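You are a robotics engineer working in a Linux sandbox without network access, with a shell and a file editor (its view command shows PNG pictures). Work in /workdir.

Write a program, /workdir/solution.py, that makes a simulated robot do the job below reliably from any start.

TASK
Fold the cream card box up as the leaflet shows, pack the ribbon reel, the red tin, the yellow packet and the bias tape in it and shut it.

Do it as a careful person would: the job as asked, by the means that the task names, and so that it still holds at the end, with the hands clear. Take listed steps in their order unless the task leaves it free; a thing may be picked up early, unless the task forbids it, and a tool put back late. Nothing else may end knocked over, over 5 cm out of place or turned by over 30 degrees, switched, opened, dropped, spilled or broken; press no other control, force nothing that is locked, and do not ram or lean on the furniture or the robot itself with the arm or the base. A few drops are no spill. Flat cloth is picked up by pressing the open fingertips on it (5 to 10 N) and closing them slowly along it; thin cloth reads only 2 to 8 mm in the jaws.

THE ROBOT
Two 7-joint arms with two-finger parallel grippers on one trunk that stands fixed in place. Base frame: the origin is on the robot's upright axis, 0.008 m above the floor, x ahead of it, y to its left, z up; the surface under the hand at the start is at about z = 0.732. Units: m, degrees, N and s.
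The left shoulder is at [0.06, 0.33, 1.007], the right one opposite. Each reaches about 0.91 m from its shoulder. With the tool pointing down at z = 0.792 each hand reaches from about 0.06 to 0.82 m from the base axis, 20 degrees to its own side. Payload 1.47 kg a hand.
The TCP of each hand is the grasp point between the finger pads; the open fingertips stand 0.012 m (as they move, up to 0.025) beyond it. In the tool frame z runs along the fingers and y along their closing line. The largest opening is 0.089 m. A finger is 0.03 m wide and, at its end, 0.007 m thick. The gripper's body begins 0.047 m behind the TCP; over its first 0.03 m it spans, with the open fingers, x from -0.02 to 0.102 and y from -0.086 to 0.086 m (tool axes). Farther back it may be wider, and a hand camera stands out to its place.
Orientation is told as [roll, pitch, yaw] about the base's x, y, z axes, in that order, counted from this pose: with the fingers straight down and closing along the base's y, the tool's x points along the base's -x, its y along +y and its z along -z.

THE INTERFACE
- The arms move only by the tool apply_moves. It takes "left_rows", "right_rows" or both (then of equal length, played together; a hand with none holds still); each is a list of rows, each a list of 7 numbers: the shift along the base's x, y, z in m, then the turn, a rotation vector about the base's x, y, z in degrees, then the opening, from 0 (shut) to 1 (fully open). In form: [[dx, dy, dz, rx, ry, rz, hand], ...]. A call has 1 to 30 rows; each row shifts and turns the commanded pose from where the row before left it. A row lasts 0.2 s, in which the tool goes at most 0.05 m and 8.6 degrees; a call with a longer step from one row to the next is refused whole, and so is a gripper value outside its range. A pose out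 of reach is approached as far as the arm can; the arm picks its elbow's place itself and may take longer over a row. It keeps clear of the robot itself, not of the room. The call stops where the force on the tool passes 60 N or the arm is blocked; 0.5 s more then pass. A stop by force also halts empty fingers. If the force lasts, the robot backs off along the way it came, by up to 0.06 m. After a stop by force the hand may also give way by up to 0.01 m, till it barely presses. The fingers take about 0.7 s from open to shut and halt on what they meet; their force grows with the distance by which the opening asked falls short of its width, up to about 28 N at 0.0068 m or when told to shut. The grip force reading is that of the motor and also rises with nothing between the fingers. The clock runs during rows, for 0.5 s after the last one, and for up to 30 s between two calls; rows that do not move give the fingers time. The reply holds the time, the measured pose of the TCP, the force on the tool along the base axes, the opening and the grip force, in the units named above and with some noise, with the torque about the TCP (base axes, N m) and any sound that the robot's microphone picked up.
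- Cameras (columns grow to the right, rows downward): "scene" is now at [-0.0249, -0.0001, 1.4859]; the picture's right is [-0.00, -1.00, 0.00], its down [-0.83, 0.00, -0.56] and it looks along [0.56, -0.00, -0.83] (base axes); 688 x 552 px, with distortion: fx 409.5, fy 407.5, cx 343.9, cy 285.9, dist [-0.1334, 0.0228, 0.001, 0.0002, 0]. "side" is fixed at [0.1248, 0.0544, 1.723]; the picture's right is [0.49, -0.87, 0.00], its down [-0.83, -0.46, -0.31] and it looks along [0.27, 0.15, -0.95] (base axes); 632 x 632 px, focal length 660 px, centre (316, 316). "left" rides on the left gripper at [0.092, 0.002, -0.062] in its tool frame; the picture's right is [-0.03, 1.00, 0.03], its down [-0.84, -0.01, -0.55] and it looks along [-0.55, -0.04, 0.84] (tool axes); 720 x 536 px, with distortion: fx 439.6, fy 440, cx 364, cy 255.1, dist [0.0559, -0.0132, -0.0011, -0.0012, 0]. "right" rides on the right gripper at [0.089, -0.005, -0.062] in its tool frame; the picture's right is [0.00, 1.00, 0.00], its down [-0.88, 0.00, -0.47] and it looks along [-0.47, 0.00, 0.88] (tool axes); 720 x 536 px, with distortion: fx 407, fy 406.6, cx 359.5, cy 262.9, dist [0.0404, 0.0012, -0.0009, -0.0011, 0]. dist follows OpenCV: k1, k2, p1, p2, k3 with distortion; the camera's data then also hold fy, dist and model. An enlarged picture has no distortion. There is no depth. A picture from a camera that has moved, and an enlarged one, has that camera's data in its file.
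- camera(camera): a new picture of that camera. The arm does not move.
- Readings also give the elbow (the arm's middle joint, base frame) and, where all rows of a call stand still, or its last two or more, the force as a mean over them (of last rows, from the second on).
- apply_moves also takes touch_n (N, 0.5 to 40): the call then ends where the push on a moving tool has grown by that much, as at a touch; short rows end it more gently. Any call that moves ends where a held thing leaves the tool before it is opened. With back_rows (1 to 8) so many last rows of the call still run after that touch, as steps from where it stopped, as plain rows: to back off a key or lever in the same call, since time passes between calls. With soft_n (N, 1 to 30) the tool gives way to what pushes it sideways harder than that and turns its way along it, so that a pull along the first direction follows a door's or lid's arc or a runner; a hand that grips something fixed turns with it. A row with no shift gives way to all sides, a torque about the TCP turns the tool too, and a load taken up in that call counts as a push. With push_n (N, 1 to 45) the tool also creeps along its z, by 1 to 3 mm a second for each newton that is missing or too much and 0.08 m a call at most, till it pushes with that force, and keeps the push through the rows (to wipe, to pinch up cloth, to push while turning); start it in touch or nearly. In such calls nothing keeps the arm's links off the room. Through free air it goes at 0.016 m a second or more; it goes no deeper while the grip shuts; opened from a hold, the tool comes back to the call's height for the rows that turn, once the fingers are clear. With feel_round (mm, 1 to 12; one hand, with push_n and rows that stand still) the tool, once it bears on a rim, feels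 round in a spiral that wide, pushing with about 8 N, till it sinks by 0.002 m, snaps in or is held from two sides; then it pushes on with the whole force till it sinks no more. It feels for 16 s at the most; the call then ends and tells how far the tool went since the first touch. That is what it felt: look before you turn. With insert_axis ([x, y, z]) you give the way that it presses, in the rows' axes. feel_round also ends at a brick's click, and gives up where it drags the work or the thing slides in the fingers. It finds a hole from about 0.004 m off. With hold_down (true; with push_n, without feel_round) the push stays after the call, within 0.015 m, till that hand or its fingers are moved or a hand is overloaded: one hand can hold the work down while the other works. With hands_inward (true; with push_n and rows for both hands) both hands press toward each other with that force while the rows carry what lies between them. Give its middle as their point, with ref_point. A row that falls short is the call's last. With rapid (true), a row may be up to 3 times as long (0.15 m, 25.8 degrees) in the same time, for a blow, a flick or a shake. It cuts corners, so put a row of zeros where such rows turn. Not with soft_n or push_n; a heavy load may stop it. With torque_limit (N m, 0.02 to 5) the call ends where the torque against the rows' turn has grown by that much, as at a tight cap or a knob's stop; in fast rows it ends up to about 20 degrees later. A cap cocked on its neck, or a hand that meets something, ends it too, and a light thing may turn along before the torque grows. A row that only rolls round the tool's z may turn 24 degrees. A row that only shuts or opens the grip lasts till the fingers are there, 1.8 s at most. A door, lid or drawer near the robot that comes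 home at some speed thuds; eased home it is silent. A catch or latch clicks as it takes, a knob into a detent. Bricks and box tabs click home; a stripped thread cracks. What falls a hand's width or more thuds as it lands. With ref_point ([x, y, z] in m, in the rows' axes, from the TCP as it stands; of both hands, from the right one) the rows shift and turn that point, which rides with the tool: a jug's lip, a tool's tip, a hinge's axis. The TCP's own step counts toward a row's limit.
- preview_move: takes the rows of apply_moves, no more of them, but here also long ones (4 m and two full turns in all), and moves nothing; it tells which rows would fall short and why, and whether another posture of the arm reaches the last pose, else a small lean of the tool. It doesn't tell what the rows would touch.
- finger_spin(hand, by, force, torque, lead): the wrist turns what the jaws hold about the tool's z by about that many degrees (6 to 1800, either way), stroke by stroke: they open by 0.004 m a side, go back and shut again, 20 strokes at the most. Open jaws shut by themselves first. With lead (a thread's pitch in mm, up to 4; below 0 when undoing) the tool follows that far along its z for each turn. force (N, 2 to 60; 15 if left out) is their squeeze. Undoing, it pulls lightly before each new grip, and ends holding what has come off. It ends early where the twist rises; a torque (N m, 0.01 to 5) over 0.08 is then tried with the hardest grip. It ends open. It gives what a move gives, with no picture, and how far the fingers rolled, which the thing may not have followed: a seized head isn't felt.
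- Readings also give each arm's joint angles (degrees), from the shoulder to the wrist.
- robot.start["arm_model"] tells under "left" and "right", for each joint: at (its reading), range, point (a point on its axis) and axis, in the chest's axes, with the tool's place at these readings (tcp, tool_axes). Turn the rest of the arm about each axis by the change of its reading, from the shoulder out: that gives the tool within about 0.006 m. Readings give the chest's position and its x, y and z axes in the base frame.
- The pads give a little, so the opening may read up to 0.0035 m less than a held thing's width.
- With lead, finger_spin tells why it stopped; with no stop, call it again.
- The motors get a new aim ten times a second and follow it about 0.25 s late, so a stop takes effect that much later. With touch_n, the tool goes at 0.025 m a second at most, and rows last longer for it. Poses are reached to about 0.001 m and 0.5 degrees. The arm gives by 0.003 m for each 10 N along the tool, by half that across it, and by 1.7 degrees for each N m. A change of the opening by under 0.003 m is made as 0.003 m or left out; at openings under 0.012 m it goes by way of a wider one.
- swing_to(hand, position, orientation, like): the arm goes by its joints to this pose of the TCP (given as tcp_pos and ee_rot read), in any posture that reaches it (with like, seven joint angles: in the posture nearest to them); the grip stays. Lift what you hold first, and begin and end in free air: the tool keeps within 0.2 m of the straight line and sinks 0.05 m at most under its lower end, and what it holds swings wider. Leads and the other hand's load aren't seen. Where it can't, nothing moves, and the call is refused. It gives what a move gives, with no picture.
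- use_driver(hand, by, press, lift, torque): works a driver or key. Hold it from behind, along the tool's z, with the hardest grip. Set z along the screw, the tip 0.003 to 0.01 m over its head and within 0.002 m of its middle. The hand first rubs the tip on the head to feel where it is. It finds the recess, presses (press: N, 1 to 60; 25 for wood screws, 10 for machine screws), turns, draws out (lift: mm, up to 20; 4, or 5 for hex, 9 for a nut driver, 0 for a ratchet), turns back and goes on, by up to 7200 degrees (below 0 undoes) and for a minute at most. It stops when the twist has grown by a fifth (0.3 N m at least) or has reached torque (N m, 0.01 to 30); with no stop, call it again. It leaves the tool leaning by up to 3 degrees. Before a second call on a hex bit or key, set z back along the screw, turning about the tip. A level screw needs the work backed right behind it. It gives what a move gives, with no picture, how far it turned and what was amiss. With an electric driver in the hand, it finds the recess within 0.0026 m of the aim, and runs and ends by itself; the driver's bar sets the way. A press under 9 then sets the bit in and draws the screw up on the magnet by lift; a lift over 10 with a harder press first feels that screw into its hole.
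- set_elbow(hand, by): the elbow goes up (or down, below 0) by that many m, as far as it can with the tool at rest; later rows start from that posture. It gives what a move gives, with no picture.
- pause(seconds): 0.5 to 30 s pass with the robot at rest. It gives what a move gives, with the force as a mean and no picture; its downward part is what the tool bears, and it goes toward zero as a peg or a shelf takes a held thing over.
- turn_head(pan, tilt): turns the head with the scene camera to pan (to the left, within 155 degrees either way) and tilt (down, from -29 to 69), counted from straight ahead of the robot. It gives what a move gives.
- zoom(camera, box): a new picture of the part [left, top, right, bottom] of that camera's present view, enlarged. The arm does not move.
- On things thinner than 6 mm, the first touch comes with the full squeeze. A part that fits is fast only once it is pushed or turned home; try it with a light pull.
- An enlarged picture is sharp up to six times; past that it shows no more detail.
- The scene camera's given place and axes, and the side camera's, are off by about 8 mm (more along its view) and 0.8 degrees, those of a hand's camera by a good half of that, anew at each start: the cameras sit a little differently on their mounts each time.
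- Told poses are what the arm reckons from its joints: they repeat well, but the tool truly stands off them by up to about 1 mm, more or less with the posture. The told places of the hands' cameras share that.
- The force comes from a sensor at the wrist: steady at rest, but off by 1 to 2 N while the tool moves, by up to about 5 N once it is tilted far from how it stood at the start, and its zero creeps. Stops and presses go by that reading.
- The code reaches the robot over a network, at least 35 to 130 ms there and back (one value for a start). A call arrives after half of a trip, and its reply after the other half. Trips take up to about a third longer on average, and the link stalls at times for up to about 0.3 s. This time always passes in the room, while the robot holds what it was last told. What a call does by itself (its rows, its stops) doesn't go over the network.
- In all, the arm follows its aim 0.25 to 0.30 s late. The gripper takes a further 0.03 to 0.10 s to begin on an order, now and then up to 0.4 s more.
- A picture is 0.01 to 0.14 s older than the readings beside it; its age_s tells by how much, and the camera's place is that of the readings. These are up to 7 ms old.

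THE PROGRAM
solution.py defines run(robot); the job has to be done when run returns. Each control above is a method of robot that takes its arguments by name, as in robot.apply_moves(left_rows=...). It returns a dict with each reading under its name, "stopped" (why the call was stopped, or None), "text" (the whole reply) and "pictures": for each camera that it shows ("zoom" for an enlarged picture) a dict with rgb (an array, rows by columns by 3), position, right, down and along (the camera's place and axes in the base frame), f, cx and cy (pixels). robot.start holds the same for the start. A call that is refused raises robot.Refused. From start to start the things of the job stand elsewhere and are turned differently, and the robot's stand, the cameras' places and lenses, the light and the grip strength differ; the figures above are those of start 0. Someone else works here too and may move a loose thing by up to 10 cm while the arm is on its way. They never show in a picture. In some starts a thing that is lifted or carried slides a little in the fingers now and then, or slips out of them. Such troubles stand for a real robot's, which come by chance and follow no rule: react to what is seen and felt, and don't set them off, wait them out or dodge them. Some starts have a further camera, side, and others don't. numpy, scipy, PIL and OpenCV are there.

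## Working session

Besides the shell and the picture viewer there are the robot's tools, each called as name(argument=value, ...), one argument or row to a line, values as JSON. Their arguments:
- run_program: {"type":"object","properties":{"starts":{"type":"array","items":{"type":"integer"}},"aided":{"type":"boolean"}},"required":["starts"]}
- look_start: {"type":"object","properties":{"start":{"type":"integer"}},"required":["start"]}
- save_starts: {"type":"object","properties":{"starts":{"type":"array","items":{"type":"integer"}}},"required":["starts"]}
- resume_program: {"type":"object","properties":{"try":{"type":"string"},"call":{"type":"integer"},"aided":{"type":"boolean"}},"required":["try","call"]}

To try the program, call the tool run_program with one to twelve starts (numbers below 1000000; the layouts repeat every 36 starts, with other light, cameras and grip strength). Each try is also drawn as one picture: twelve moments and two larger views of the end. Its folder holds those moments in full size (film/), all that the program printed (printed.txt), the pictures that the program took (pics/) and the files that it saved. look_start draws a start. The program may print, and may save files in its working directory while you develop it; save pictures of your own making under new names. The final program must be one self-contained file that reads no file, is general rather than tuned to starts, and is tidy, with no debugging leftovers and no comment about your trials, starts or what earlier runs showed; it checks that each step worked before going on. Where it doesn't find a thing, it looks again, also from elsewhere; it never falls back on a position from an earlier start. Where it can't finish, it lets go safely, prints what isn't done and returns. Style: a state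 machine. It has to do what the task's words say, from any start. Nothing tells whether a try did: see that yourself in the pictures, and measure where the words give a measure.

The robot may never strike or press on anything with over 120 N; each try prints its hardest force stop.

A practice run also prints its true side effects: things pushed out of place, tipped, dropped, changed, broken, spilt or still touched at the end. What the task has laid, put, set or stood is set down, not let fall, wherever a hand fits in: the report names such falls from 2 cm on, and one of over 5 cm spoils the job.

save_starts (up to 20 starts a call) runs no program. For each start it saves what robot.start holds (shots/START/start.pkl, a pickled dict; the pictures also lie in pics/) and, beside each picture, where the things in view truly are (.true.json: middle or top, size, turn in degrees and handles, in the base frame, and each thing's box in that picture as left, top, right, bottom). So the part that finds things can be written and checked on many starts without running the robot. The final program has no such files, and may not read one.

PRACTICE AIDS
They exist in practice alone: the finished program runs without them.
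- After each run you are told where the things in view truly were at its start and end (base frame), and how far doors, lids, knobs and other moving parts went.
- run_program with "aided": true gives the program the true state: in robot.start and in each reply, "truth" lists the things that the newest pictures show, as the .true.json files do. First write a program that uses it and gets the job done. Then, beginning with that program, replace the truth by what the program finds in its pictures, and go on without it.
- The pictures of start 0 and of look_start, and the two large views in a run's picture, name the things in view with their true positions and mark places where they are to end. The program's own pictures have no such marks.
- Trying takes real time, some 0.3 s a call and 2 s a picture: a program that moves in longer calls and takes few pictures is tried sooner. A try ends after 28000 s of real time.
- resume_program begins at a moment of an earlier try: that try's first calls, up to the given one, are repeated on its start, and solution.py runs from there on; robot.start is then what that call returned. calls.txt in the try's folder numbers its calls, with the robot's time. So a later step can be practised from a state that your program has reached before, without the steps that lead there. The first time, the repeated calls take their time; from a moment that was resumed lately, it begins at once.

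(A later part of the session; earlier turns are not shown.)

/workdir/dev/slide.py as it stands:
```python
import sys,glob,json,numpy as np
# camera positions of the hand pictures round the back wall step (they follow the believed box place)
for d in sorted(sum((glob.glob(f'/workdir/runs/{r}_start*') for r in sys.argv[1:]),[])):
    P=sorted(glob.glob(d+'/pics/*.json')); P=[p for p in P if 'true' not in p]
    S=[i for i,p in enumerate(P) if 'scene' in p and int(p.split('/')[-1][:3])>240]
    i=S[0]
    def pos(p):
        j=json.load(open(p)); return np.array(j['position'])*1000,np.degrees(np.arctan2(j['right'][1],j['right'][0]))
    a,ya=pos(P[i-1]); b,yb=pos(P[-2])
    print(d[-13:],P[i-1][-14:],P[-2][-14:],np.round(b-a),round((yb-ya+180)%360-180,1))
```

View /workdir/m.png

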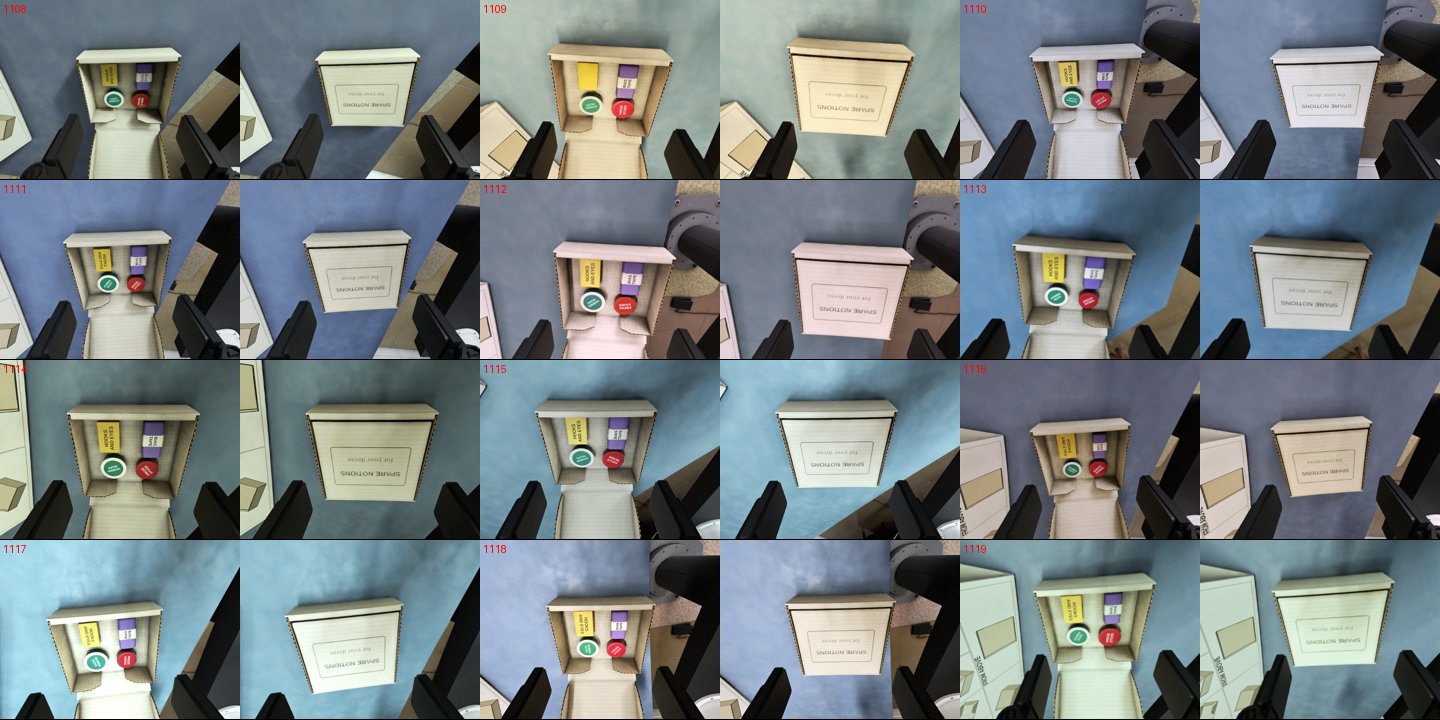

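```bash
cd /workdir && python3 dev/slide.py 157; cat runs/157_start1109/printed.txt; ls runs/157_start1109; cat src/f_job.py
```

```text
157_start1108 300_right.json 394_right.json [-2.  2. -0.] -0.2
157_start1109 /309_left.json 677_right.json [  25. -599.    1.] 161.4
157_start1110 281_right.json 390_right.json [ 0. -1.  0.] 0.0
157_start1111 263_right.json 357_right.json [1. 0. 1.] 0.3
157_start1112 280_right.json 395_right.json [2. 0. 0.] 0.4
157_start1113 329_right.json 421_right.json [3. 2. 0.] 0.6
157_start1114 250_right.json 376_right.json [ 1.  3. -0.] 0.3
157_start1115 303_right.json 397_right.json [ 4. -0. -0.] 0.1
157_start1116 309_right.json 403_right.json [5. 6. 0.] 0.0
157_start1117 318_right.json 413_right.json [5. 4. 1.] 0.2
157_start1118 265_right.json 360_right.json [5. 2. 0.] 0.6
157_start1119 289_right.json 383_right.json [ 1. -2. -1.] 0.2
Setback in folding up the sides: the pad slips off the card's edge.
Setback in folding up the lid's wings: the pad slips off the card's edge.
Setback in folding up the lid's wings: the pad slips off the card's edge.
Setback in folding up the lid's wings: the pad slips off the card's edge.
Setback in packing the items: the red tin is not in the fingers.
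Setback in packing the items: the move was stopped: stopped in row 14 (right hand): the held thing left the tool; the commanded pose is now the measured one.
Setback in packing the items: the move was stopped: stopped in row 5 (right hand): the held thing left the tool; the commanded pose is now the measured one.
Setback in packing the items: the move was stopped: stopped in row 8 (right hand): the held thing left the tool; the commanded pose is now the measured one.
The box is folded, packed and shut.
calls.txt
film
film.png
pics
printed.txt
solution.py


# ---------------------------------------------------------------- the job

WALL_TOP = 57
EAR_SPLAY = -17
SET_TIME = 8
CREASE_TORQUE = 210
RIM_LOAD, RIM_LEAN = 22, 38
TABS = 2
PINCHED = 1.2
SLOTS = {REEL: (30, 34), TIN: (-35, 39), PACKET: (37, -31), TAPE: (-39, -26)}


class State(Enum):
    SURVEY = "finding the blank and the items"
    PLACE_BLANK = "laying the blank within reach"
    SIDES = "folding up the sides"
    BACK_EARS = "folding in the back ears"
    FRONT_EARS = "folding in the front ears"
    FRONT_WALL = "folding up the front wall"
    INNER_WALL = "rolling the inner wall into its slots"
    PLACE_TRAY = "bringing the lid within reach"
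    WINGS = "folding up the lid's wings"
    FLAP = "folding up the lid's flap"
    BACK_WALL = "folding up the back wall and the lid"
    PACK = "packing the items"
    SHUT = "shutting the lid"
    DONE = "done"


RETRIES = {state: 8 if state is State.PACK else 4 for state in State}


class Job:
    """The state machine: each state's method does a step, checks it and names the next state."""

    def __init__(self, robot):
        self.arms = Arms(robot)
        self.bench = Bench(self.arms)
        self.state = State.SURVEY
        self.setbacks = Counter()
        self.seats = {}
        self.shunned = {name: [] for name in SLOTS}
        self.slots = {name: itertools.cycle([(u, v), (0.88 * u, 0.88 * v)]) for name, (u, v) in SLOTS.items()}
        self.placed = set()
        self.rim = -67.5

    @property
    def box(self):
        return self.bench.box

    @property
    def effort(self):
        """Creases are pressed harder when a step is tried again."""
        return 1 + 0.15 * min(self.setbacks[self.state], 2)

    @property
    def make_do(self):
        """When packing has gone wrong often, an item may lie anywhere in the box, also on another."""
        return self.setbacks[State.PACK] > 4

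    def run(self):
        upset = False
        try:
            while self.state is not State.DONE and self.setbacks[self.state] <= RETRIES[self.state]:
                try:
                    if upset:
                        self.recover()
                    self.state, upset = getattr(self, self.state.name.lower())(), False
                except Setback as setback:
                    print(f"Setback in {self.state.value}: {setback}.")
                    self.setbacks[self.state] += 1
                    upset = True
        finally:
            self.finish()

    def recover(self):
        self.let_go()
        if self.state is State.SURVEY:
            self.bench.turn_head()
        else:
            self.bench.find_again()

    def finish(self):
        if self.state is State.DONE:
            print("The box is folded, packed and shut.")
            return
        states = list(State)
        print("Not done:", "; ".join(state.value for state in states[states.index(self.state):-1]) + ".")
        with contextlib.suppress(Setback):
            self.let_go()

    def let_go(self):
        """Set down what is held and draw the hands up and apart, the one that holds the box last."""
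        if self.arms.carrying:
            self.set_down()
        for hand in sorted(HANDS, key=lambda hand: hand in self.seats):
            self.unload(hand)
            if PINCHED < self.arms.pose(hand).opening < 15:
                self.arms.move(hand, [self.arms.aim[hand]._replace(opening=40)], settle=3)
            above = self.arms.aim[hand].no_lower_than(self.box.z + 260)
            self.arms.move(hand, [above.shifted(20 * heading(self.box.yaw + FACING[hand]))], pace=20)
            self.arms.resync(hand)

    # ------------------------------------------------------------ shared moves

    def travel(self, hand, goal):
        self.arms.travel(hand, goal, self.box.z + CLEAR_HEIGHT)

    def against(self, hand, pose, force):
        return self.arms.against(hand, pose, self.box.vector(force))

    def force(self, hand):
        return self.arms.force(hand) @ turn(UP, self.box.yaw)

    def hold(self, hand, v, lean, load, height):
        """Press the box down with shut fingers on its middle line, leaning away from the other hand."""
        tip = Tip(self.box, FACING[hand], SHUT, lean * heading(FACING[hand]))
        seat = tip.at((0, v, height + 13 * sin(lean)))
        self.travel(hand, seat.shifted(5 * UP))
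        self.seats[hand] = seat
        self.arms.move(hand, [self.against(hand, seat, load * UP)], pace=5, settle=2)

    def off_seat(self, hand):
        return (self.arms.pose(hand).position - self.seats[hand].position) @ turn(UP, self.box.yaw)

    def check_seat(self, hand):
        if abs(self.off_seat(hand)[2]) > 4:
            raise Setback("the holding hand is not on the box")

    def brace(self, hand, force):
        """Press on the seat, ready for the sideways push of the other hand."""
        self.check_seat(hand)
        self.arms.bear(hand, self.box.vector(force))

    def unload(self, hand):
        if hand in self.seats:
            self.arms.move(hand, [self.seats.pop(hand)], pace=5, settle=2)

    def pin(self, hand, v, lean, watch):
        """Hold the box with one hand while the other watches that it is where it should be."""
        self.bench.locate(OTHER[hand], watch)
        aimed_at = self.box.point((0, v, 0))
        self.hold(hand, v, lean, 18, CARD)
        self.brace(hand, 36 * UP)
        self.bench.locate(OTHER[hand], watch)
        if span(self.box.point((0, v, 0)) - aimed_at) > 8:
            raise Setback("the box moved before it was held")

    def withdraw(self, hand, v):
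        self.unload(hand)
        self.travel(hand, Tip(self.box, FACING[hand]).at((0, v, CLEAR_HEIGHT)))

    # ------------------------------------------------------------ folding

    def pry(self, hand, pad, hinge, outward, length, angle):
        """Push a pad on a flat panel's edge, toward its crease, and swing it up by friction.

        The crease then keeps the edge high enough for a finger to get under it.
        Where the pad slips off, it pushes harder.
        """
        def at(radius, height, push=0, support=0):
            return self.against(hand, pad.at(hinge + radius * outward + height * UP),
                                push * outward + support * UP)

        def swung(a):
            bend = min(a / 15, 1) * CREASE_TORQUE / length
            return at((length - 1) * cos(a), base + (length - 1) * sin(a),
                      extra + squeeze * cos(a) + bend * sin(a), squeeze * sin(a) - bend * cos(a))

        self.travel(hand, at(length + 6, 5))
        for squeeze, load in ((15, 36), (18, 40), (21, 44)):
            self.arms.move(hand, [at(length + 6, 0, 0, 4), at(length + 2, 0, 1, 4)], pace=3)
            self.brace(OTHER[hand], load * UP - squeeze / 2 * outward)
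            extra = 0
            for _ in range(2):
                self.arms.move(hand, [at(length - 1, 0, squeeze + extra, 4)], pace=3, settle=2)
                extra += np.clip(squeeze - self.force(hand) @ outward, -5, 5)
            base = pad.where(self.arms.pose(hand))[2]
            self.arms.move(hand, [swung(a) for a in range(0, angle + 1, 4)])
            lifted = self.force(hand) @ outward > 2
            self.arms.move(hand, [at((length + 3) * cos(0.8 * angle), (length + 3) * sin(0.8 * angle)),
                                  at(length + 6, length * sin(0.4 * angle))])
            if lifted:
                return
        raise Setback("the pad slips off the card's edge")

    def fold_up(self, name, along, length, overfold=None):
        """Stand a panel up with the left hand.  An overfold (angle, force) makes it stay upright."""
        panel = PANELS[name]
        outward = heading(panel.outward)
        facing = 0 if panel.outward == 90 else 90
        hinge = np.array([*panel.hinge, 0]) + along * heading(facing)
        pad = Tip(self.box, facing, OPEN, 3 * outward, OPEN / 2 * sin(facing - panel.outward))
        pitch = 15 * heading(facing) if overfold else UPRIGHT
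        lever = length - 12

        def at(radius, height, pitched=0):
            return pad.at(hinge + radius * outward + height * UP, lean=pad.lean + pitched * pitch)

        def on_face(a, gap=0):
            return at(lever * cos(a) + 1.5 * sin(a), 1.5 + gap + lever * sin(a) - 1.5 * cos(a), 1)

        if self.bench.folds.get(name, 0) < 15:
            self.pry(LEFT, pad, hinge, outward, length, 48)
        else:
            self.travel(LEFT, at(length + 6, 15))
        self.arms.move(LEFT, [at(length + 5, length * sin(18) - 12)]
                       + [at((length - 6) * cos(a), (length - 6) * sin(a) - 10) for a in (20, 30, 40)]
                       + [at(length * cos(a) - 3, length * sin(a) - 10.5, (a - 40) / 50)
                          for a in range(50, 91, 10)], settle=2)
        if self.force(LEFT) @ outward < 1.8:
            raise Setback("the panel did not come up")
        if overfold:
            top, press = overfold
            self.arms.move(LEFT, [self.against(LEFT, on_face(a), np.interp(a, (133, top), (5, press * self.effort))
                                               * (sin(a) * outward - cos(a) * UP))
                                  for a in (100, 110, 120, 128, *np.linspace(134, top, 4))], settle=2)
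            self.arms.call("pause", seconds=SET_TIME)
            self.arms.move(LEFT, [on_face(a, 2) for a in range(top, 59, -10)])
            self.brace(RIGHT, 36 * UP)
        else:
            self.arms.move(LEFT, [at(length, 35)])

    def fold_ear(self, hand, su, sv):
        """Sweep an ear round its corner and pinch it against its side, so that it stays in.

        That makes the side sag, so the outer finger stands it upright again.
        """
        tip = Tip(self.box, FACING[hand])

        def at(inward, beyond, opening, height=22):
            return tip.at((su * (86.5 - inward), sv * (78.2 + beyond), height), opening=opening)

        self.travel(hand, at(-52, 55, SHUT, 9))
        self.arms.move(hand, [at(44 * sin(a) - 14, 44 * cos(a) + 16, SHUT, 9 + 8 * sin(a))
                              for a in range(0, 79, 13)], pace=10, settle=2)
        self.arms.move(hand, [at(20, 25, 20), at(10, 25, 40)] + [at(0, 25, 60)] * 3 + [at(0, -30, 60)],
                       pace=10, settle=2)
        self.arms.move(hand, [at(0, -30, opening) for opening in (45, 30, 20, 12)], settle=2)
        self.arms.move(hand, [at(0, -30, opening) for opening in (30, 45, 60, 80, 80)]
                       + [at(36, -30, 80, 40), at(40, -30, 80, 40)], pace=8, settle=2)
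        self.arms.move(hand, [at(34, -30, 80, 42), at(34, -30, 80, 100)], pace=20)

    def survey(self):
        self.bench.survey()
        return State.PLACE_BLANK

    def place_blank(self):
        place = self.make_room(TRAY_STAGE, LID_STAGE)
        if place != self.box:
            self.withdraw(RIGHT, -200)
            self.bench.locate(LEFT, 130)
            self.carry_blank(place)
            self.bench.locate(LEFT, 130)
            self.check_place(place)
        return State.SIDES

    def sides(self):
        self.withdraw(RIGHT, -200)
        self.pin(RIGHT, -30, 29, watch=130)
        for su in (FAR, NEAR):
            if self.bench.folds.get(("side", su), 0) < 80:
                self.fold_up(("side", su), 16, 53.2, overfold=(146, 17))
                self.bench.folds.update({("ear", su, sv): EAR_SPLAY for sv in (BACK, FRONT)})
                self.bench.check_fold(("side", su), 80, LEFT, 130)
        return State.BACK_EARS

    def back_ears(self):
        if RIGHT not in self.seats:
            self.pin(RIGHT, -30, 29, watch=130)
        self.fold_ears(LEFT, BACK)
        self.withdraw(RIGHT, -200)
        return State.FRONT_EARS

    def front_ears(self):
        self.hold_for_front()
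        self.fold_ears(RIGHT, FRONT)
        return State.FRONT_WALL

    def fold_ears(self, hand, sv):
        for su in (FAR, NEAR):
            if self.bench.folds.get(("ear", su, sv), 0) < 80:
                self.fold_ear(hand, su, sv)
                self.bench.check_fold(("ear", su, sv), 80, hand, 130 * sv)

    def hold_for_front(self):
        if LEFT not in self.seats:
            self.pin(LEFT, 45, 20, watch=-130)

    def front_wall(self):
        """Raise the front wall; it is too long to pry, so its last panel is pried first."""
        self.hold_for_front()
        outward = heading(-90)
        pad = Tip(self.box, 0, OPEN, 3 * outward, OPEN / 2)

        def at(radius, angle, drop):
            return pad.at((0, -81.5 - radius * cos(angle), radius * sin(angle) - drop))

        if "inner" not in self.bench.folds:
            self.pry(RIGHT, pad, 138 * outward, outward, 54.2, 56)
            self.bench.folds["inner"] = 20
        else:
            self.travel(RIGHT, at(116, 0, -2))
        self.arms.move(RIGHT, [at(116, 0, -2)] * 2 + [at(103, a, 12) for a in range(10, 81, 5)], settle=2)
        loaded = self.force(RIGHT)
        self.arms.move(RIGHT, [at(116, a, 0) for a in (60, 45, 30)], settle=2)
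        if np.linalg.norm(loaded - self.force(RIGHT)) < 1:
            raise Setback("the front wall did not come up")
        self.bench.folds.update(front=25, rim=3)
        return State.INNER_WALL

    def inner_wall(self):
        self.hold_for_front()
        if self.bench.folds["inner"] < 45:
            self.roll_wall()
            self.latch_wall(NEAR)
        elif self.arms.clicks < TABS:
< truncated lines 347-432 >
...("wing", su), 0) < 85:
                self.fold_up(("wing", su), 214, 45, overfold=(151, 5))
                self.bench.check_fold(("wing", su), 85, LEFT, 310)
        self.unload(RIGHT)
        return State.FLAP

    def flap(self):
        """The flap is left springy, so that it will bear on the front wall and keep the lid shut."""
        self.pin(RIGHT, 146, 25, watch=310)
        self.fold_up("flap", 0, 45)
        self.bench.folds["flap"] = 45
        self.withdraw(RIGHT, -100)
        return State.BACK_WALL

    def back_wall(self):
        """The back wall and the lid spring back far enough to leave room for packing."""
        self.bench.locate(RIGHT, -130)
        self.hold(RIGHT, -31, 24, 18, CARD)
        self.brace(RIGHT, 36 * UP)
        if self.bench.folds.get("back", 0) < 15:
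            self.pull_lid()
        self.push_lid()
        self.withdraw(RIGHT, -100)
        self.bench.check_lid()
        return State.PACK

    def pull_lid(self):
        """Pinch the flap and lift it with the lid drawn taut, so that it is the back wall's crease that gives."""
        def at(angle, flap, opening, pull=0):
            radial = np.array([0, cos(angle), sin(angle)])
            tip = Tip(self.box, 0, opening, max(0, angle - 45) * heading(-90))
            return self.against(LEFT, tip.at((0, 81.6, 45 * sin(flap) - 26) + 206 * radial), -pull * radial)

        self.travel(LEFT, at(0, 45, OPEN))
        self.arms.move(LEFT, [at(0, flap, 90 * cos(flap)) for flap in range(36, 91, 6)], settle=3)
        if self.arms.pose(LEFT).opening < PINCHED:
            raise Setback("the flap is not in the fingers")
        self.arms.move(LEFT, [at(angle, 90, SHUT, 4) for angle in range(0, 67, 3)], settle=5)
        self.arms.move(LEFT, [at(angle, 90, SHUT) for angle in range(65, 29, -5)], settle=2)
        self.arms.move(LEFT, [at(30, 90, 50)], settle=3)
        self.bench.folds["back"] = 20
        self.arms.rise(LEFT, self.box.z + 210)

    def push_lid(self):
        """Push the lid from behind till the back wall stands, and then some way over."""
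        def at(radius, angle):
            tip = Tip(self.box, FACING[LEFT], SHUT, 29 * heading(90))
            return tip.at((0, 96 + radius * cos(angle), radius * sin(angle) - 7))

        self.arms.travel(LEFT, at(240, 12), self.box.z + 210)
        self.arms.move(LEFT, [at(180, angle) for angle in range(15, 91, 5)] + [at(172, 114)], pace=12, settle=10)
        self.bench.folds.update(back=42, lid=14)
        self.arms.move(LEFT, [at(175, 70), at(220, 40)], pace=15)

    # ------------------------------------------------------------ moving the box

    def make_room(self, *stages):
        """Choose the box's place for the first stage, and park the items that are in its way."""
        bench, moves, start = self.bench, [], self.box
        for stage in stages:
            place = choose_place(stage, start, bench.room, bench.items.values())
            moves.append((stage, start, place))
            start = place
        clear = np.min([clearance(*move, WORKSPACE.xy) for move in moves], axis=0)
        for name in SLOTS:
            item = bench.items[name]
            if clearance(*moves[0], item.centre) < item.length / 2 + 5:
                self.arms.stand_aside(LEFT)
                self.park(name, self.pick(name), clear)
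        return moves[0][2]

    def way_to(self, place):
        steps = max(span(np.subtract(place, self.box)) / 8, abs(place.yaw - self.box.yaw) / 2, 1)
        return [self.box.toward(place, share) for share in np.linspace(0, 1, int(steps) + 2)[1:]]

    def check_place(self, place):
        if span(np.subtract(place, self.box)) > 15 or abs(place.yaw - self.box.yaw) > 5:
            raise Setback("the box did not follow the hand")

    def carry_blank(self, place):
        """Clamp the flat blank lightly between a pad of each hand, edge to edge, and slide it."""
        edges = {LEFT: np.array([-123, 138.1, 0]), RIGHT: np.array([-83, -192.2, 0])}
        outward = {hand: heading(FACING[hand]) for hand in HANDS}
        pads = {hand: Tip(self.box, 0, OPEN, 3 * outward[hand], -OPEN / 2 * outward[hand][1]) for hand in HANDS}

        def play(steps, **options):
            self.arms.move_both({hand: [
                self.arms.against(hand, pads[hand].at(edges[hand] + gap * outward[hand] + height * UP, frame=box),
                                  box.vector(push * outward[hand] + support * UP))
                for box, gap, height, push, support in steps] for hand in HANDS}, **options)

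        for hand in HANDS:
            self.travel(hand, pads[hand].at(edges[hand] + 5 * outward[hand] + 6 * UP))
        play([(self.box, 5, 0, 0, 4)] * 3 + [(self.box, 2, 0, 1, 3), (self.box, -0.5, 0, 6, 3)], pace=3, settle=3)
        for lift in (1.2, 1):
            edges = {hand: pads[hand].where(self.arms.pose(hand)) for hand in HANDS}
            play([(self.box, 0, lift, 5.5, 0)], settle=3)
        way = self.way_to(place)
        for first in range(0, len(way), 6):
            if min(self.force(hand) @ outward[hand] for hand in HANDS) < 1.5:
                raise Setback("the blank is not between the pads")
            play([(box, 0, 0.5, 5.5, 0) for box in way[first:first + 6]], settle=2)
            self.bench.box = way[first:first + 6][-1]
        play([(place, 0, 0.5, 0, 0), (place, 4, 0.5, 0, 0), (place, 5, 12, 0, 0)], pace=4)

    def draw_tray(self, place):
        """Take the tray by its front wall and slide it."""
        tip, grip = Tip(self.box, 0, 6), (0, -78, 35)
        self.travel(RIGHT, tip.at(grip, opening=40))
        self.arms.move(RIGHT, [tip.at(grip)], settle=4)
        if self.arms.pose(RIGHT).opening < 6.5:
            self.arms.move(RIGHT, [tip.at(grip, opening=40)], settle=2)
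            raise Setback("the front wall is not in the fingers")
        self.arms.move(RIGHT, [tip.at(grip, frame=box) for box in self.way_to(place)], settle=1)
        self.bench.box = place
        self.arms.move(RIGHT, [tip.at(grip, frame=place, opening=40)], settle=2)

    # ------------------------------------------------------------ moving the items

    def plan_grasp(self, name, former=None):
        bench = self.bench
        return choose_grasp(bench.items[name], bench.others(name), bench.room, bench.from_obstacles,
                            bench.from_walls, self.shunned[name], former)

    def home_in(self, name):
        """Hover over an item, till it is seen to lie right under the fingers."""
        bench, grasp = self.bench, None
        view = bench.view_from(RIGHT, bench.items[name].centre + 120 * UP, self.plan_grasp(name).facing)
        for _ in range(5):
            seen = name in bench.measure_items(view)
            if not seen:
                self.shunned[name] += [grasp.facing] if grasp else []
                bench.spot_items(bench.overview(), [name])
            grasp = self.plan_grasp(name, grasp)
            hover, aim = grasp.at(bench.items[name].centre + 60 * UP), self.arms.aim[RIGHT]
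            if seen and np.linalg.norm(hover.position - aim.position) < 4 and abs(wrap(hover.facing - aim.facing)) < 8:
                return grasp
            self.travel(RIGHT, hover)
            view = bench.view(RIGHT)
        raise Setback(f"the {name} cannot be seen from close by")

    def pick(self, name):
        grasp = self.home_in(name)
        low = grasp.at(self.bench.items[name].centre)
        self.arms.move(RIGHT, [low.shifted(25 * UP)], pace=20)
        if self.arms.move(RIGHT, [low], pace=5, touch_n=7):
            self.shunned[name] += [grasp.facing, grasp.facing + 180]
            raise Setback(f"the fingers met something beside the {name}")
        # Packets would crush in a hard grip, and the jaws make small steps only from wider open.
        for opening in grasp.width - np.arange(4, 15, 1.5):
            self.arms.move(RIGHT, [low._replace(opening=opening + slack) for slack in (4, 4, 4, 0)], settle=3)
            if self.arms.grip(RIGHT) > (8 if name in ROUND else 3.5):
                self.arms.carrying = True
                self.shunned[name].clear()
                return grasp
        self.arms.move(RIGHT, [low], settle=2)
        raise Setback(f"the {name} is not in the fingers")

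    def carry(self, name, grasp, spot, facing):
        """Carry the held item low, but over the box's walls, to a spot, and set it down.

        If it meets something on its way down, it is taken back.
        """
        item, start, path = self.bench.items[name], self.arms.aim[RIGHT], []
        goal = grasp._replace(facing=facing, opening=start.opening).at(spot)
        for pose in [start] * 2 + self.arms.track(RIGHT, [goal], 20, 8):
            over_box = outside([(90, -85, 335)], self.box, pose.position) < item.length / 2 + 45
            path.append(pose.shifted(UP * (WALL_TOP + 12 if over_box and "front" in self.bench.folds else 32)))
        self.arms.move(RIGHT, path, pace=20, settle=1)
        if self.arms.grip(RIGHT) < 1:
            raise Setback(f"the {name} slipped out of the fingers")
        self.arms.move(RIGHT, [goal.shifted(-4 * UP)], pace=5, touch_n=4)
        if self.arms.pose(RIGHT).position[2] > goal.position[2] + (25 if self.make_do else 13):
            self.bench.note_obstacle(spot)
            self.arms.move(RIGHT, path[-1:] + path[::-1], pace=20, settle=1)
            raise Setback(f"the {name} met something on its way down")
        self.release()
        self.bench.items[name] = item._replace(centre=spot, yaw=item.yaw + facing - grasp.facing)

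    def set_down(self):
        """If the item is still in the fingers, lower it till it stands on something, and leave it."""
        aim = self.arms.aim[RIGHT]
        self.arms.carrying = False
        if self.arms.grip(RIGHT) >= 1:
            self.arms.move(RIGHT, [aim.shifted((self.box.z - aim.position[2]) * UP)], pace=5, touch_n=4)
            self.release()

    def release(self):
        """Open just enough to leave the item, and rise."""
        self.arms.carrying = False
        loose = self.arms.aim[RIGHT]._replace(opening=self.arms.pose(RIGHT).opening + 9)
        self.arms.move(RIGHT, [loose], settle=3)
        self.arms.move(RIGHT, [loose.shifted(70 * UP)], pace=20)

    def park(self, name, grasp, clear):
        """Set the held item down on a free spot, turned so that it is easy to take again."""
        bench, item = self.bench, self.bench.items[name]
        spot = choose_parking(item, bench.others(name), bench.room, clear, bench.from_obstacles)
        spin = 0 if name in ROUND else wrap(bearing(spot - SHOULDER[RIGHT]) - 90 - item.yaw, 180)
        self.carry(name, grasp, spot, allowed_facing(RIGHT, spot, grasp.facing + spin))

    def is_packed(self, name):
        """Whether an item was set down in the box and lies clear of where the wings and the flap will go."""
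        if name not in self.placed and not self.make_do:
            return False
        item = self.bench.items[name]
        lining, _ = along_outline(np.array([(80, -67, 0), (80, 76, 0), (-80, 76, 0), (-80, -67, 0)]))
        return self.bench.in_box(item) and item.distance(self.box.point(lining)).min() > 0

    def pack(self):
        """Move one item; the state comes again till a look into the box shows all four."""
        bench = self.bench
        seen = bench.measure_items(bench.locate(RIGHT, -60))
        unsure = [name for name in SLOTS if self.is_packed(name) and name not in seen]
        if unsure:
            bench.spot_items(bench.overview(), unsure)
        name = next((name for name in SLOTS if not self.is_packed(name)), None)
        if name is None:
            return State.SHUT
        self.placed.discard(name)
        grasp = self.pick(name)
        if grasp.pitch or grasp.width > bench.items[name].width:
            self.park(name, grasp, clearance(LID_STAGE, self.box, self.box, WORKSPACE.xy))
        else:
            self.carry(name, grasp, self.box.point((*next(self.slots[name]), CARD)), self.box.yaw + FACING[RIGHT])
            self.placed.add(name)
        return State.PACK

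    # ------------------------------------------------------------ shutting

    def shut(self):
        """The left hand tips the lid over and lowers it while the right tucks the flap in."""
        self.hold_rim()
        self.tip_lid()
        self.tuck_flap()
        self.press_lid()
        if self.bench.measure_items(self.bench.view_over(RIGHT, -60)):
            raise Setback("the lid sprang open")
        for hand in HANDS:
            self.arms.stand_aside(hand)
        return State.DONE

    def hold_rim(self):
        """Hold the box by the front wall's narrow rim; where the fingers slide off, aim the other way."""
        self.bench.locate(RIGHT, -130)
        for _ in range(3):
            self.hold(RIGHT, self.rim, RIM_LEAN, RIM_LOAD, WALL_TOP)
            if abs(self.off_seat(RIGHT)[2]) < 2.5:
                self.brace(RIGHT, RIM_LOAD * UP)
            if abs(self.off_seat(RIGHT)[2]) < 2.5:
                return
            slid = self.box.point(self.off_seat(RIGHT))
            self.unload(RIGHT)
            self.bench.locate(RIGHT, -130)
            self.rim -= 2.5 * np.sign(self.box.local(slid)[1])
        raise Setback("the fingers slide off the front wall")

    def astride(self, lean, v=89, height=44):
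        """Pose of the left hand with one finger behind the back wall and the other on the lid."""
        return Tip(self.box, 0, OPEN, lean * heading(90), -OPEN / 2).at((0, v, height))

    def tip_lid(self):
        self.travel(LEFT, self.astride(62, 290))
        if self.arms.move(LEFT, [self.astride(62), self.astride(38)], pace=8, swivel=3, settle=3, touch_n=10):
            raise Setback("the lid met something on its way down")
        self.check_seat(RIGHT)

    def tuck_flap(self):
        """With the left hand astride the back corner, the right is free to push the flap in."""
        def tip(v, height, lean=0):
            return Tip(self.box, FACING[RIGHT], SHUT, lean * heading(90)).at((0, v, height))

        self.unload(RIGHT)
        self.arms.move(RIGHT, [tip(-69, 72, -RIM_LEAN), tip(-150, 72, -RIM_LEAN)])
        self.arms.move(LEFT, [self.astride(25)], swivel=3, settle=3)
        self.arms.move(RIGHT, [tip(-140, 78, 12)])
        self.arms.move(RIGHT, [tip(-116, 76, 12), tip(-98, 65, 8), tip(-78, 63), tip(-77, 58)], pace=5, settle=2)
        self.bench.folds["lid"] = 43
        self.arms.move(LEFT, [self.astride(13)], swivel=1, settle=2)
        self.arms.move(RIGHT, [tip(-165, 70)])
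        self.arms.move(LEFT, [self.astride(16, 100, 60), self.astride(20, 210, 117), self.astride(0, 295, 250)])

    def press_lid(self):
        tip = Tip(self.box, FACING[RIGHT])
        self.travel(RIGHT, tip.at((0, -50, 80)))
        self.arms.move(RIGHT, [tip.at((0, -50, WALL_TOP - 3))], pace=5, settle=10)
        if self.force(RIGHT)[2] > 10:
            raise Setback("the lid does not go down")


def run(robot):
    Job(robot).run()
```

```bash
cd /workdir && grep -n "left the tool" runs/157_start1109/calls.txt | head; head -c 1500 runs/157_start1109/calls.txt; ls runs/157_start1109/pics/*.png | sed 's/.*\///' | tr '\n' ' '
```

```text
1 4.6 s swing_to
2 9.3 s swing_to
3 9.4 s camera
4 9.5 s zoom
5 9.9 s camera
6 10.0 s zoom
7 13.3 s apply_moves
8 14.7 s apply_moves
9 17.0 s apply_moves
10 18.2 s apply_moves
11 21.1 s apply_moves
12 22.0 s swing_to
13 26.3 s apply_moves
14 26.4 s camera
15 32.0 s apply_moves
16 32.1 s camera
17 37.3 s apply_moves
18 37.4 s camera
19 40.7 s apply_moves
20 41.7 s swing_to
21 44.5 s apply_moves
22 45.3 s apply_moves
23 45.3 s camera
24 46.8 s apply_moves
25 48.0 s apply_moves
26 48.0 s camera
27 49.1 s apply_moves
28 50.6 s apply_moves
29 53.0 s apply_moves
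30 55.0 s apply_moves
31 57.3 s apply_moves
32 58.9 s apply_moves
33 60.3 s apply_moves
34 62.9 s apply_moves
35 65.8 s apply_moves
36 65.8 s camera
37 69.7 s apply_moves
38 71.4 s apply_moves
39 75.0 s apply_moves
40 76.8 s apply_moves
41 79.7 s apply_moves
42 81.1 s apply_moves
43 82.5 s apply_moves
44 84.6 s apply_moves
45 86.6 s apply_moves
46 88.2 s apply_moves
47 92.2 s apply_moves
48 92.2 s camera
49 96.3 s apply_moves
50 97.2 s apply_moves
51 99.4 s apply_moves
52 99.4 s camera
53 101.5 s apply_moves
54 103.1 s apply_moves
55 104.8 s apply_moves
56 106.4 s apply_moves
57 107.6 s apply_moves
58 108.9 s apply_moves
59 109.0 s camera
60 111.3 s apply_moves
61 113.0 s apply_moves
62 114.6 s apply_moves
63 116.0 s apply_moves
64 117.2 s apply_moves
65 119.1 s apply_moves
66 120.3 s apply_moves
67 123.5 s apply_moves
68 124.5 s apply_moves
69 127.2 s apply_moves
70 129.8 s apply_moves
71 138.3 s pause
72 140.7 s apply_mov000_left.png 000_right.png 000_scene.png 000_side.png 004_scene.png 005_zoom.png 006_scene.png 007_zoom.png 017_right.png 020_left.png 023_left.png 029_right.png 032_right.png 045_left.png 062_left.png 067_left.png 076_left.png 095_left.png 130_scene.png 131_zoom.png 134_left.png 142_left.png 176_left.png 186_left.png 197_left.png 201_right.png 207_right.png 218_right.png 228_right.png 262_right.png 265_right.png 275_right.png 282_right.png 285_left.png 292_left.png 309_left.png 338_scene.png 339_zoom.png 341_left.png 348_left.png 378_scene.png 379_zoom.png 382_left.png 389_left.png 416_scene.png 417_zoom.png 419_left.png 426_left.png 461_left.png 464_left.png 467_left.png 474_left.png 490_right.png 515_scene.png 516_zoom.png 518_right.png 521_right.png 524_right.png 533_right.png 536_right.png 539_right.png 556_scene.png 557_zoom.png 560_right.png 563_right.png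 566_right.png 575_right.png 578_right.png 581_right.png 590_scene.png 591_zoom.png 593_right.png 596_right.png 599_right.png 609_right.png 612_right.png 615_right.png 624_scene.png 625_zoom.png 627_right.png 630_right.png 633_right.png 642_right.png 645_right.png 648_right.png 657_scene.png 658_zoom.png 660_right.png 663_right.png 666_right.png 675_right.png 677_right.png 699_right.png 
```

```bash
cd /workdir && cat mont.py
```

```text
import sys
from PIL import Image, ImageDraw
def mont(files,out,cols=2,w=None):
    ims=[Image.open(f).convert('RGB') for f in files]
    if w: ims=[i.resize((w,int(i.height*w/i.width)),Image.LANCZOS) for i in ims]
    W=max(i.width for i in ims);H=max(i.height for i in ims)
    M=Image.new('RGB',(W*cols,H*((len(ims)+cols-1)//cols)))
    for k,i in enumerate(ims):
        ImageDraw.Draw(i).text((3,3),files[k].split('/')[-1],fill=(255,0,0))
        M.paste(i,((k%cols)*W,(k//cols)*H))
    M.save(out)
if __name__=='__main__':
    mont(sys.argv[4:],sys.argv[1],int(sys.argv[2]),int(sys.argv[3]) or None)
```

```bash
cd /workdir && P=runs/157_start1109/pics; python3 mont.py m.png 4 360 $P/521_right.png $P/533_right.png $P/539_right.png $P/557_zoom.png $P/563_right.png $P/575_right.png $P/581_right.png $P/591_zoom.png $P/599_right.png $P/609_right.png $P/615_right.png $P/625_zoom.png $P/633_right.png $P/642_right.png $P/658_zoom.png $P/666_right.png; sed -n '290,420p' runs/157_start1109/calls.txt | awk '{printf "%s:%s:%s ", $1,$2,substr($4,1,3)}'
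```

```text
290:586.1:app 291:588.4:swi 292:591.3:swi 293:591.4:cam 294:591.4:zoo 295:594.7:app 296:594.8:cam 297:599.8:app 298:601.4:app 299:603.1:app 300:604.9:app 301:606.1:app 302:608.2:app 303:608.3:cam 304:610.4:app 305:612.2:app 306:613.8:app 307:615.2:app 308:616.3:app 309:618.1:app 310:619.2:app 311:622.4:app 312:623.4:app 313:625.6:app 314:626.7:app 315:628.7:app 316:630.1:app 317:633.2:app 318:634.2:app 319:636.4:app 320:637.5:app 321:638.7:app 322:640.9:app 323:642.3:app 324:645.4:app 325:646.4:app 326:649.4:app 327:652.1:app 328:655.1:app 329:656.6:swi 330:658.7:swi 331:658.8:cam 332:658.8:zoo 333:661.5:app 334:662.3:app 335:662.3:cam 336:667.4:app 337:669.1:app 338:670.9:app 339:672.6:app 340:673.8:app 341:675.2:app 342:675.2:cam 343:677.3:app 344:679.1:app 345:680.6:app 346:682.0:app 347:684.0:app 348:685.3:app 349:688.5:app 350:689.5:app 351:691.6:app 352:692.8:app 353:694.8:app 354:696.1:app 355:699.3:app 356:700.3:app 357:702.5:app 358:703.6:app 359:705.8:app 360:707.1:app 361:710.3:app 362:711.3:app 363:714.2:app 364:716.8:app 365:719.8:app 366:721.9:swi 367:724.9:swi 368:725.0:cam 369:725.0:zoo 370:728.5:app 371:728.6:cam 372:734.2:app 373:735.8:app 374:737.5:app 375:739.3:app 376:740.5:app 377:742.6:app 378:742.7:cam 379:744.8:app 380:746.5:app 381:748.1:app 382:749.5:app 383:750.6:app 384:752.6:app 385:753.8:app 386:756.9:app 387:758.0:app 388:760.2:app 389:761.4:app 390:762.5:app 391:763.7:app 392:764.9:app 393:766.0:app 394:768.0:app 395:769.2:app 396:772.4:app 397:773.3:app 398:775.5:app 399:776.9:app 400:778.0:app 401:780.2:app 402:781.5:app 403:784.7:app 404:785.7:app 405:788.4:app 406:791.0:app 407:799.6:pau 408:802.1:app 409:803.3:app 410:805.6:app 411:805.7:cam 412:807.2:app 413:808.0:app 414:808.0:cam 415:810.9:app 416:812.3:app 417:812.4:cam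 418:814.4:app 419:816.0:app 420:818.0:app 
```

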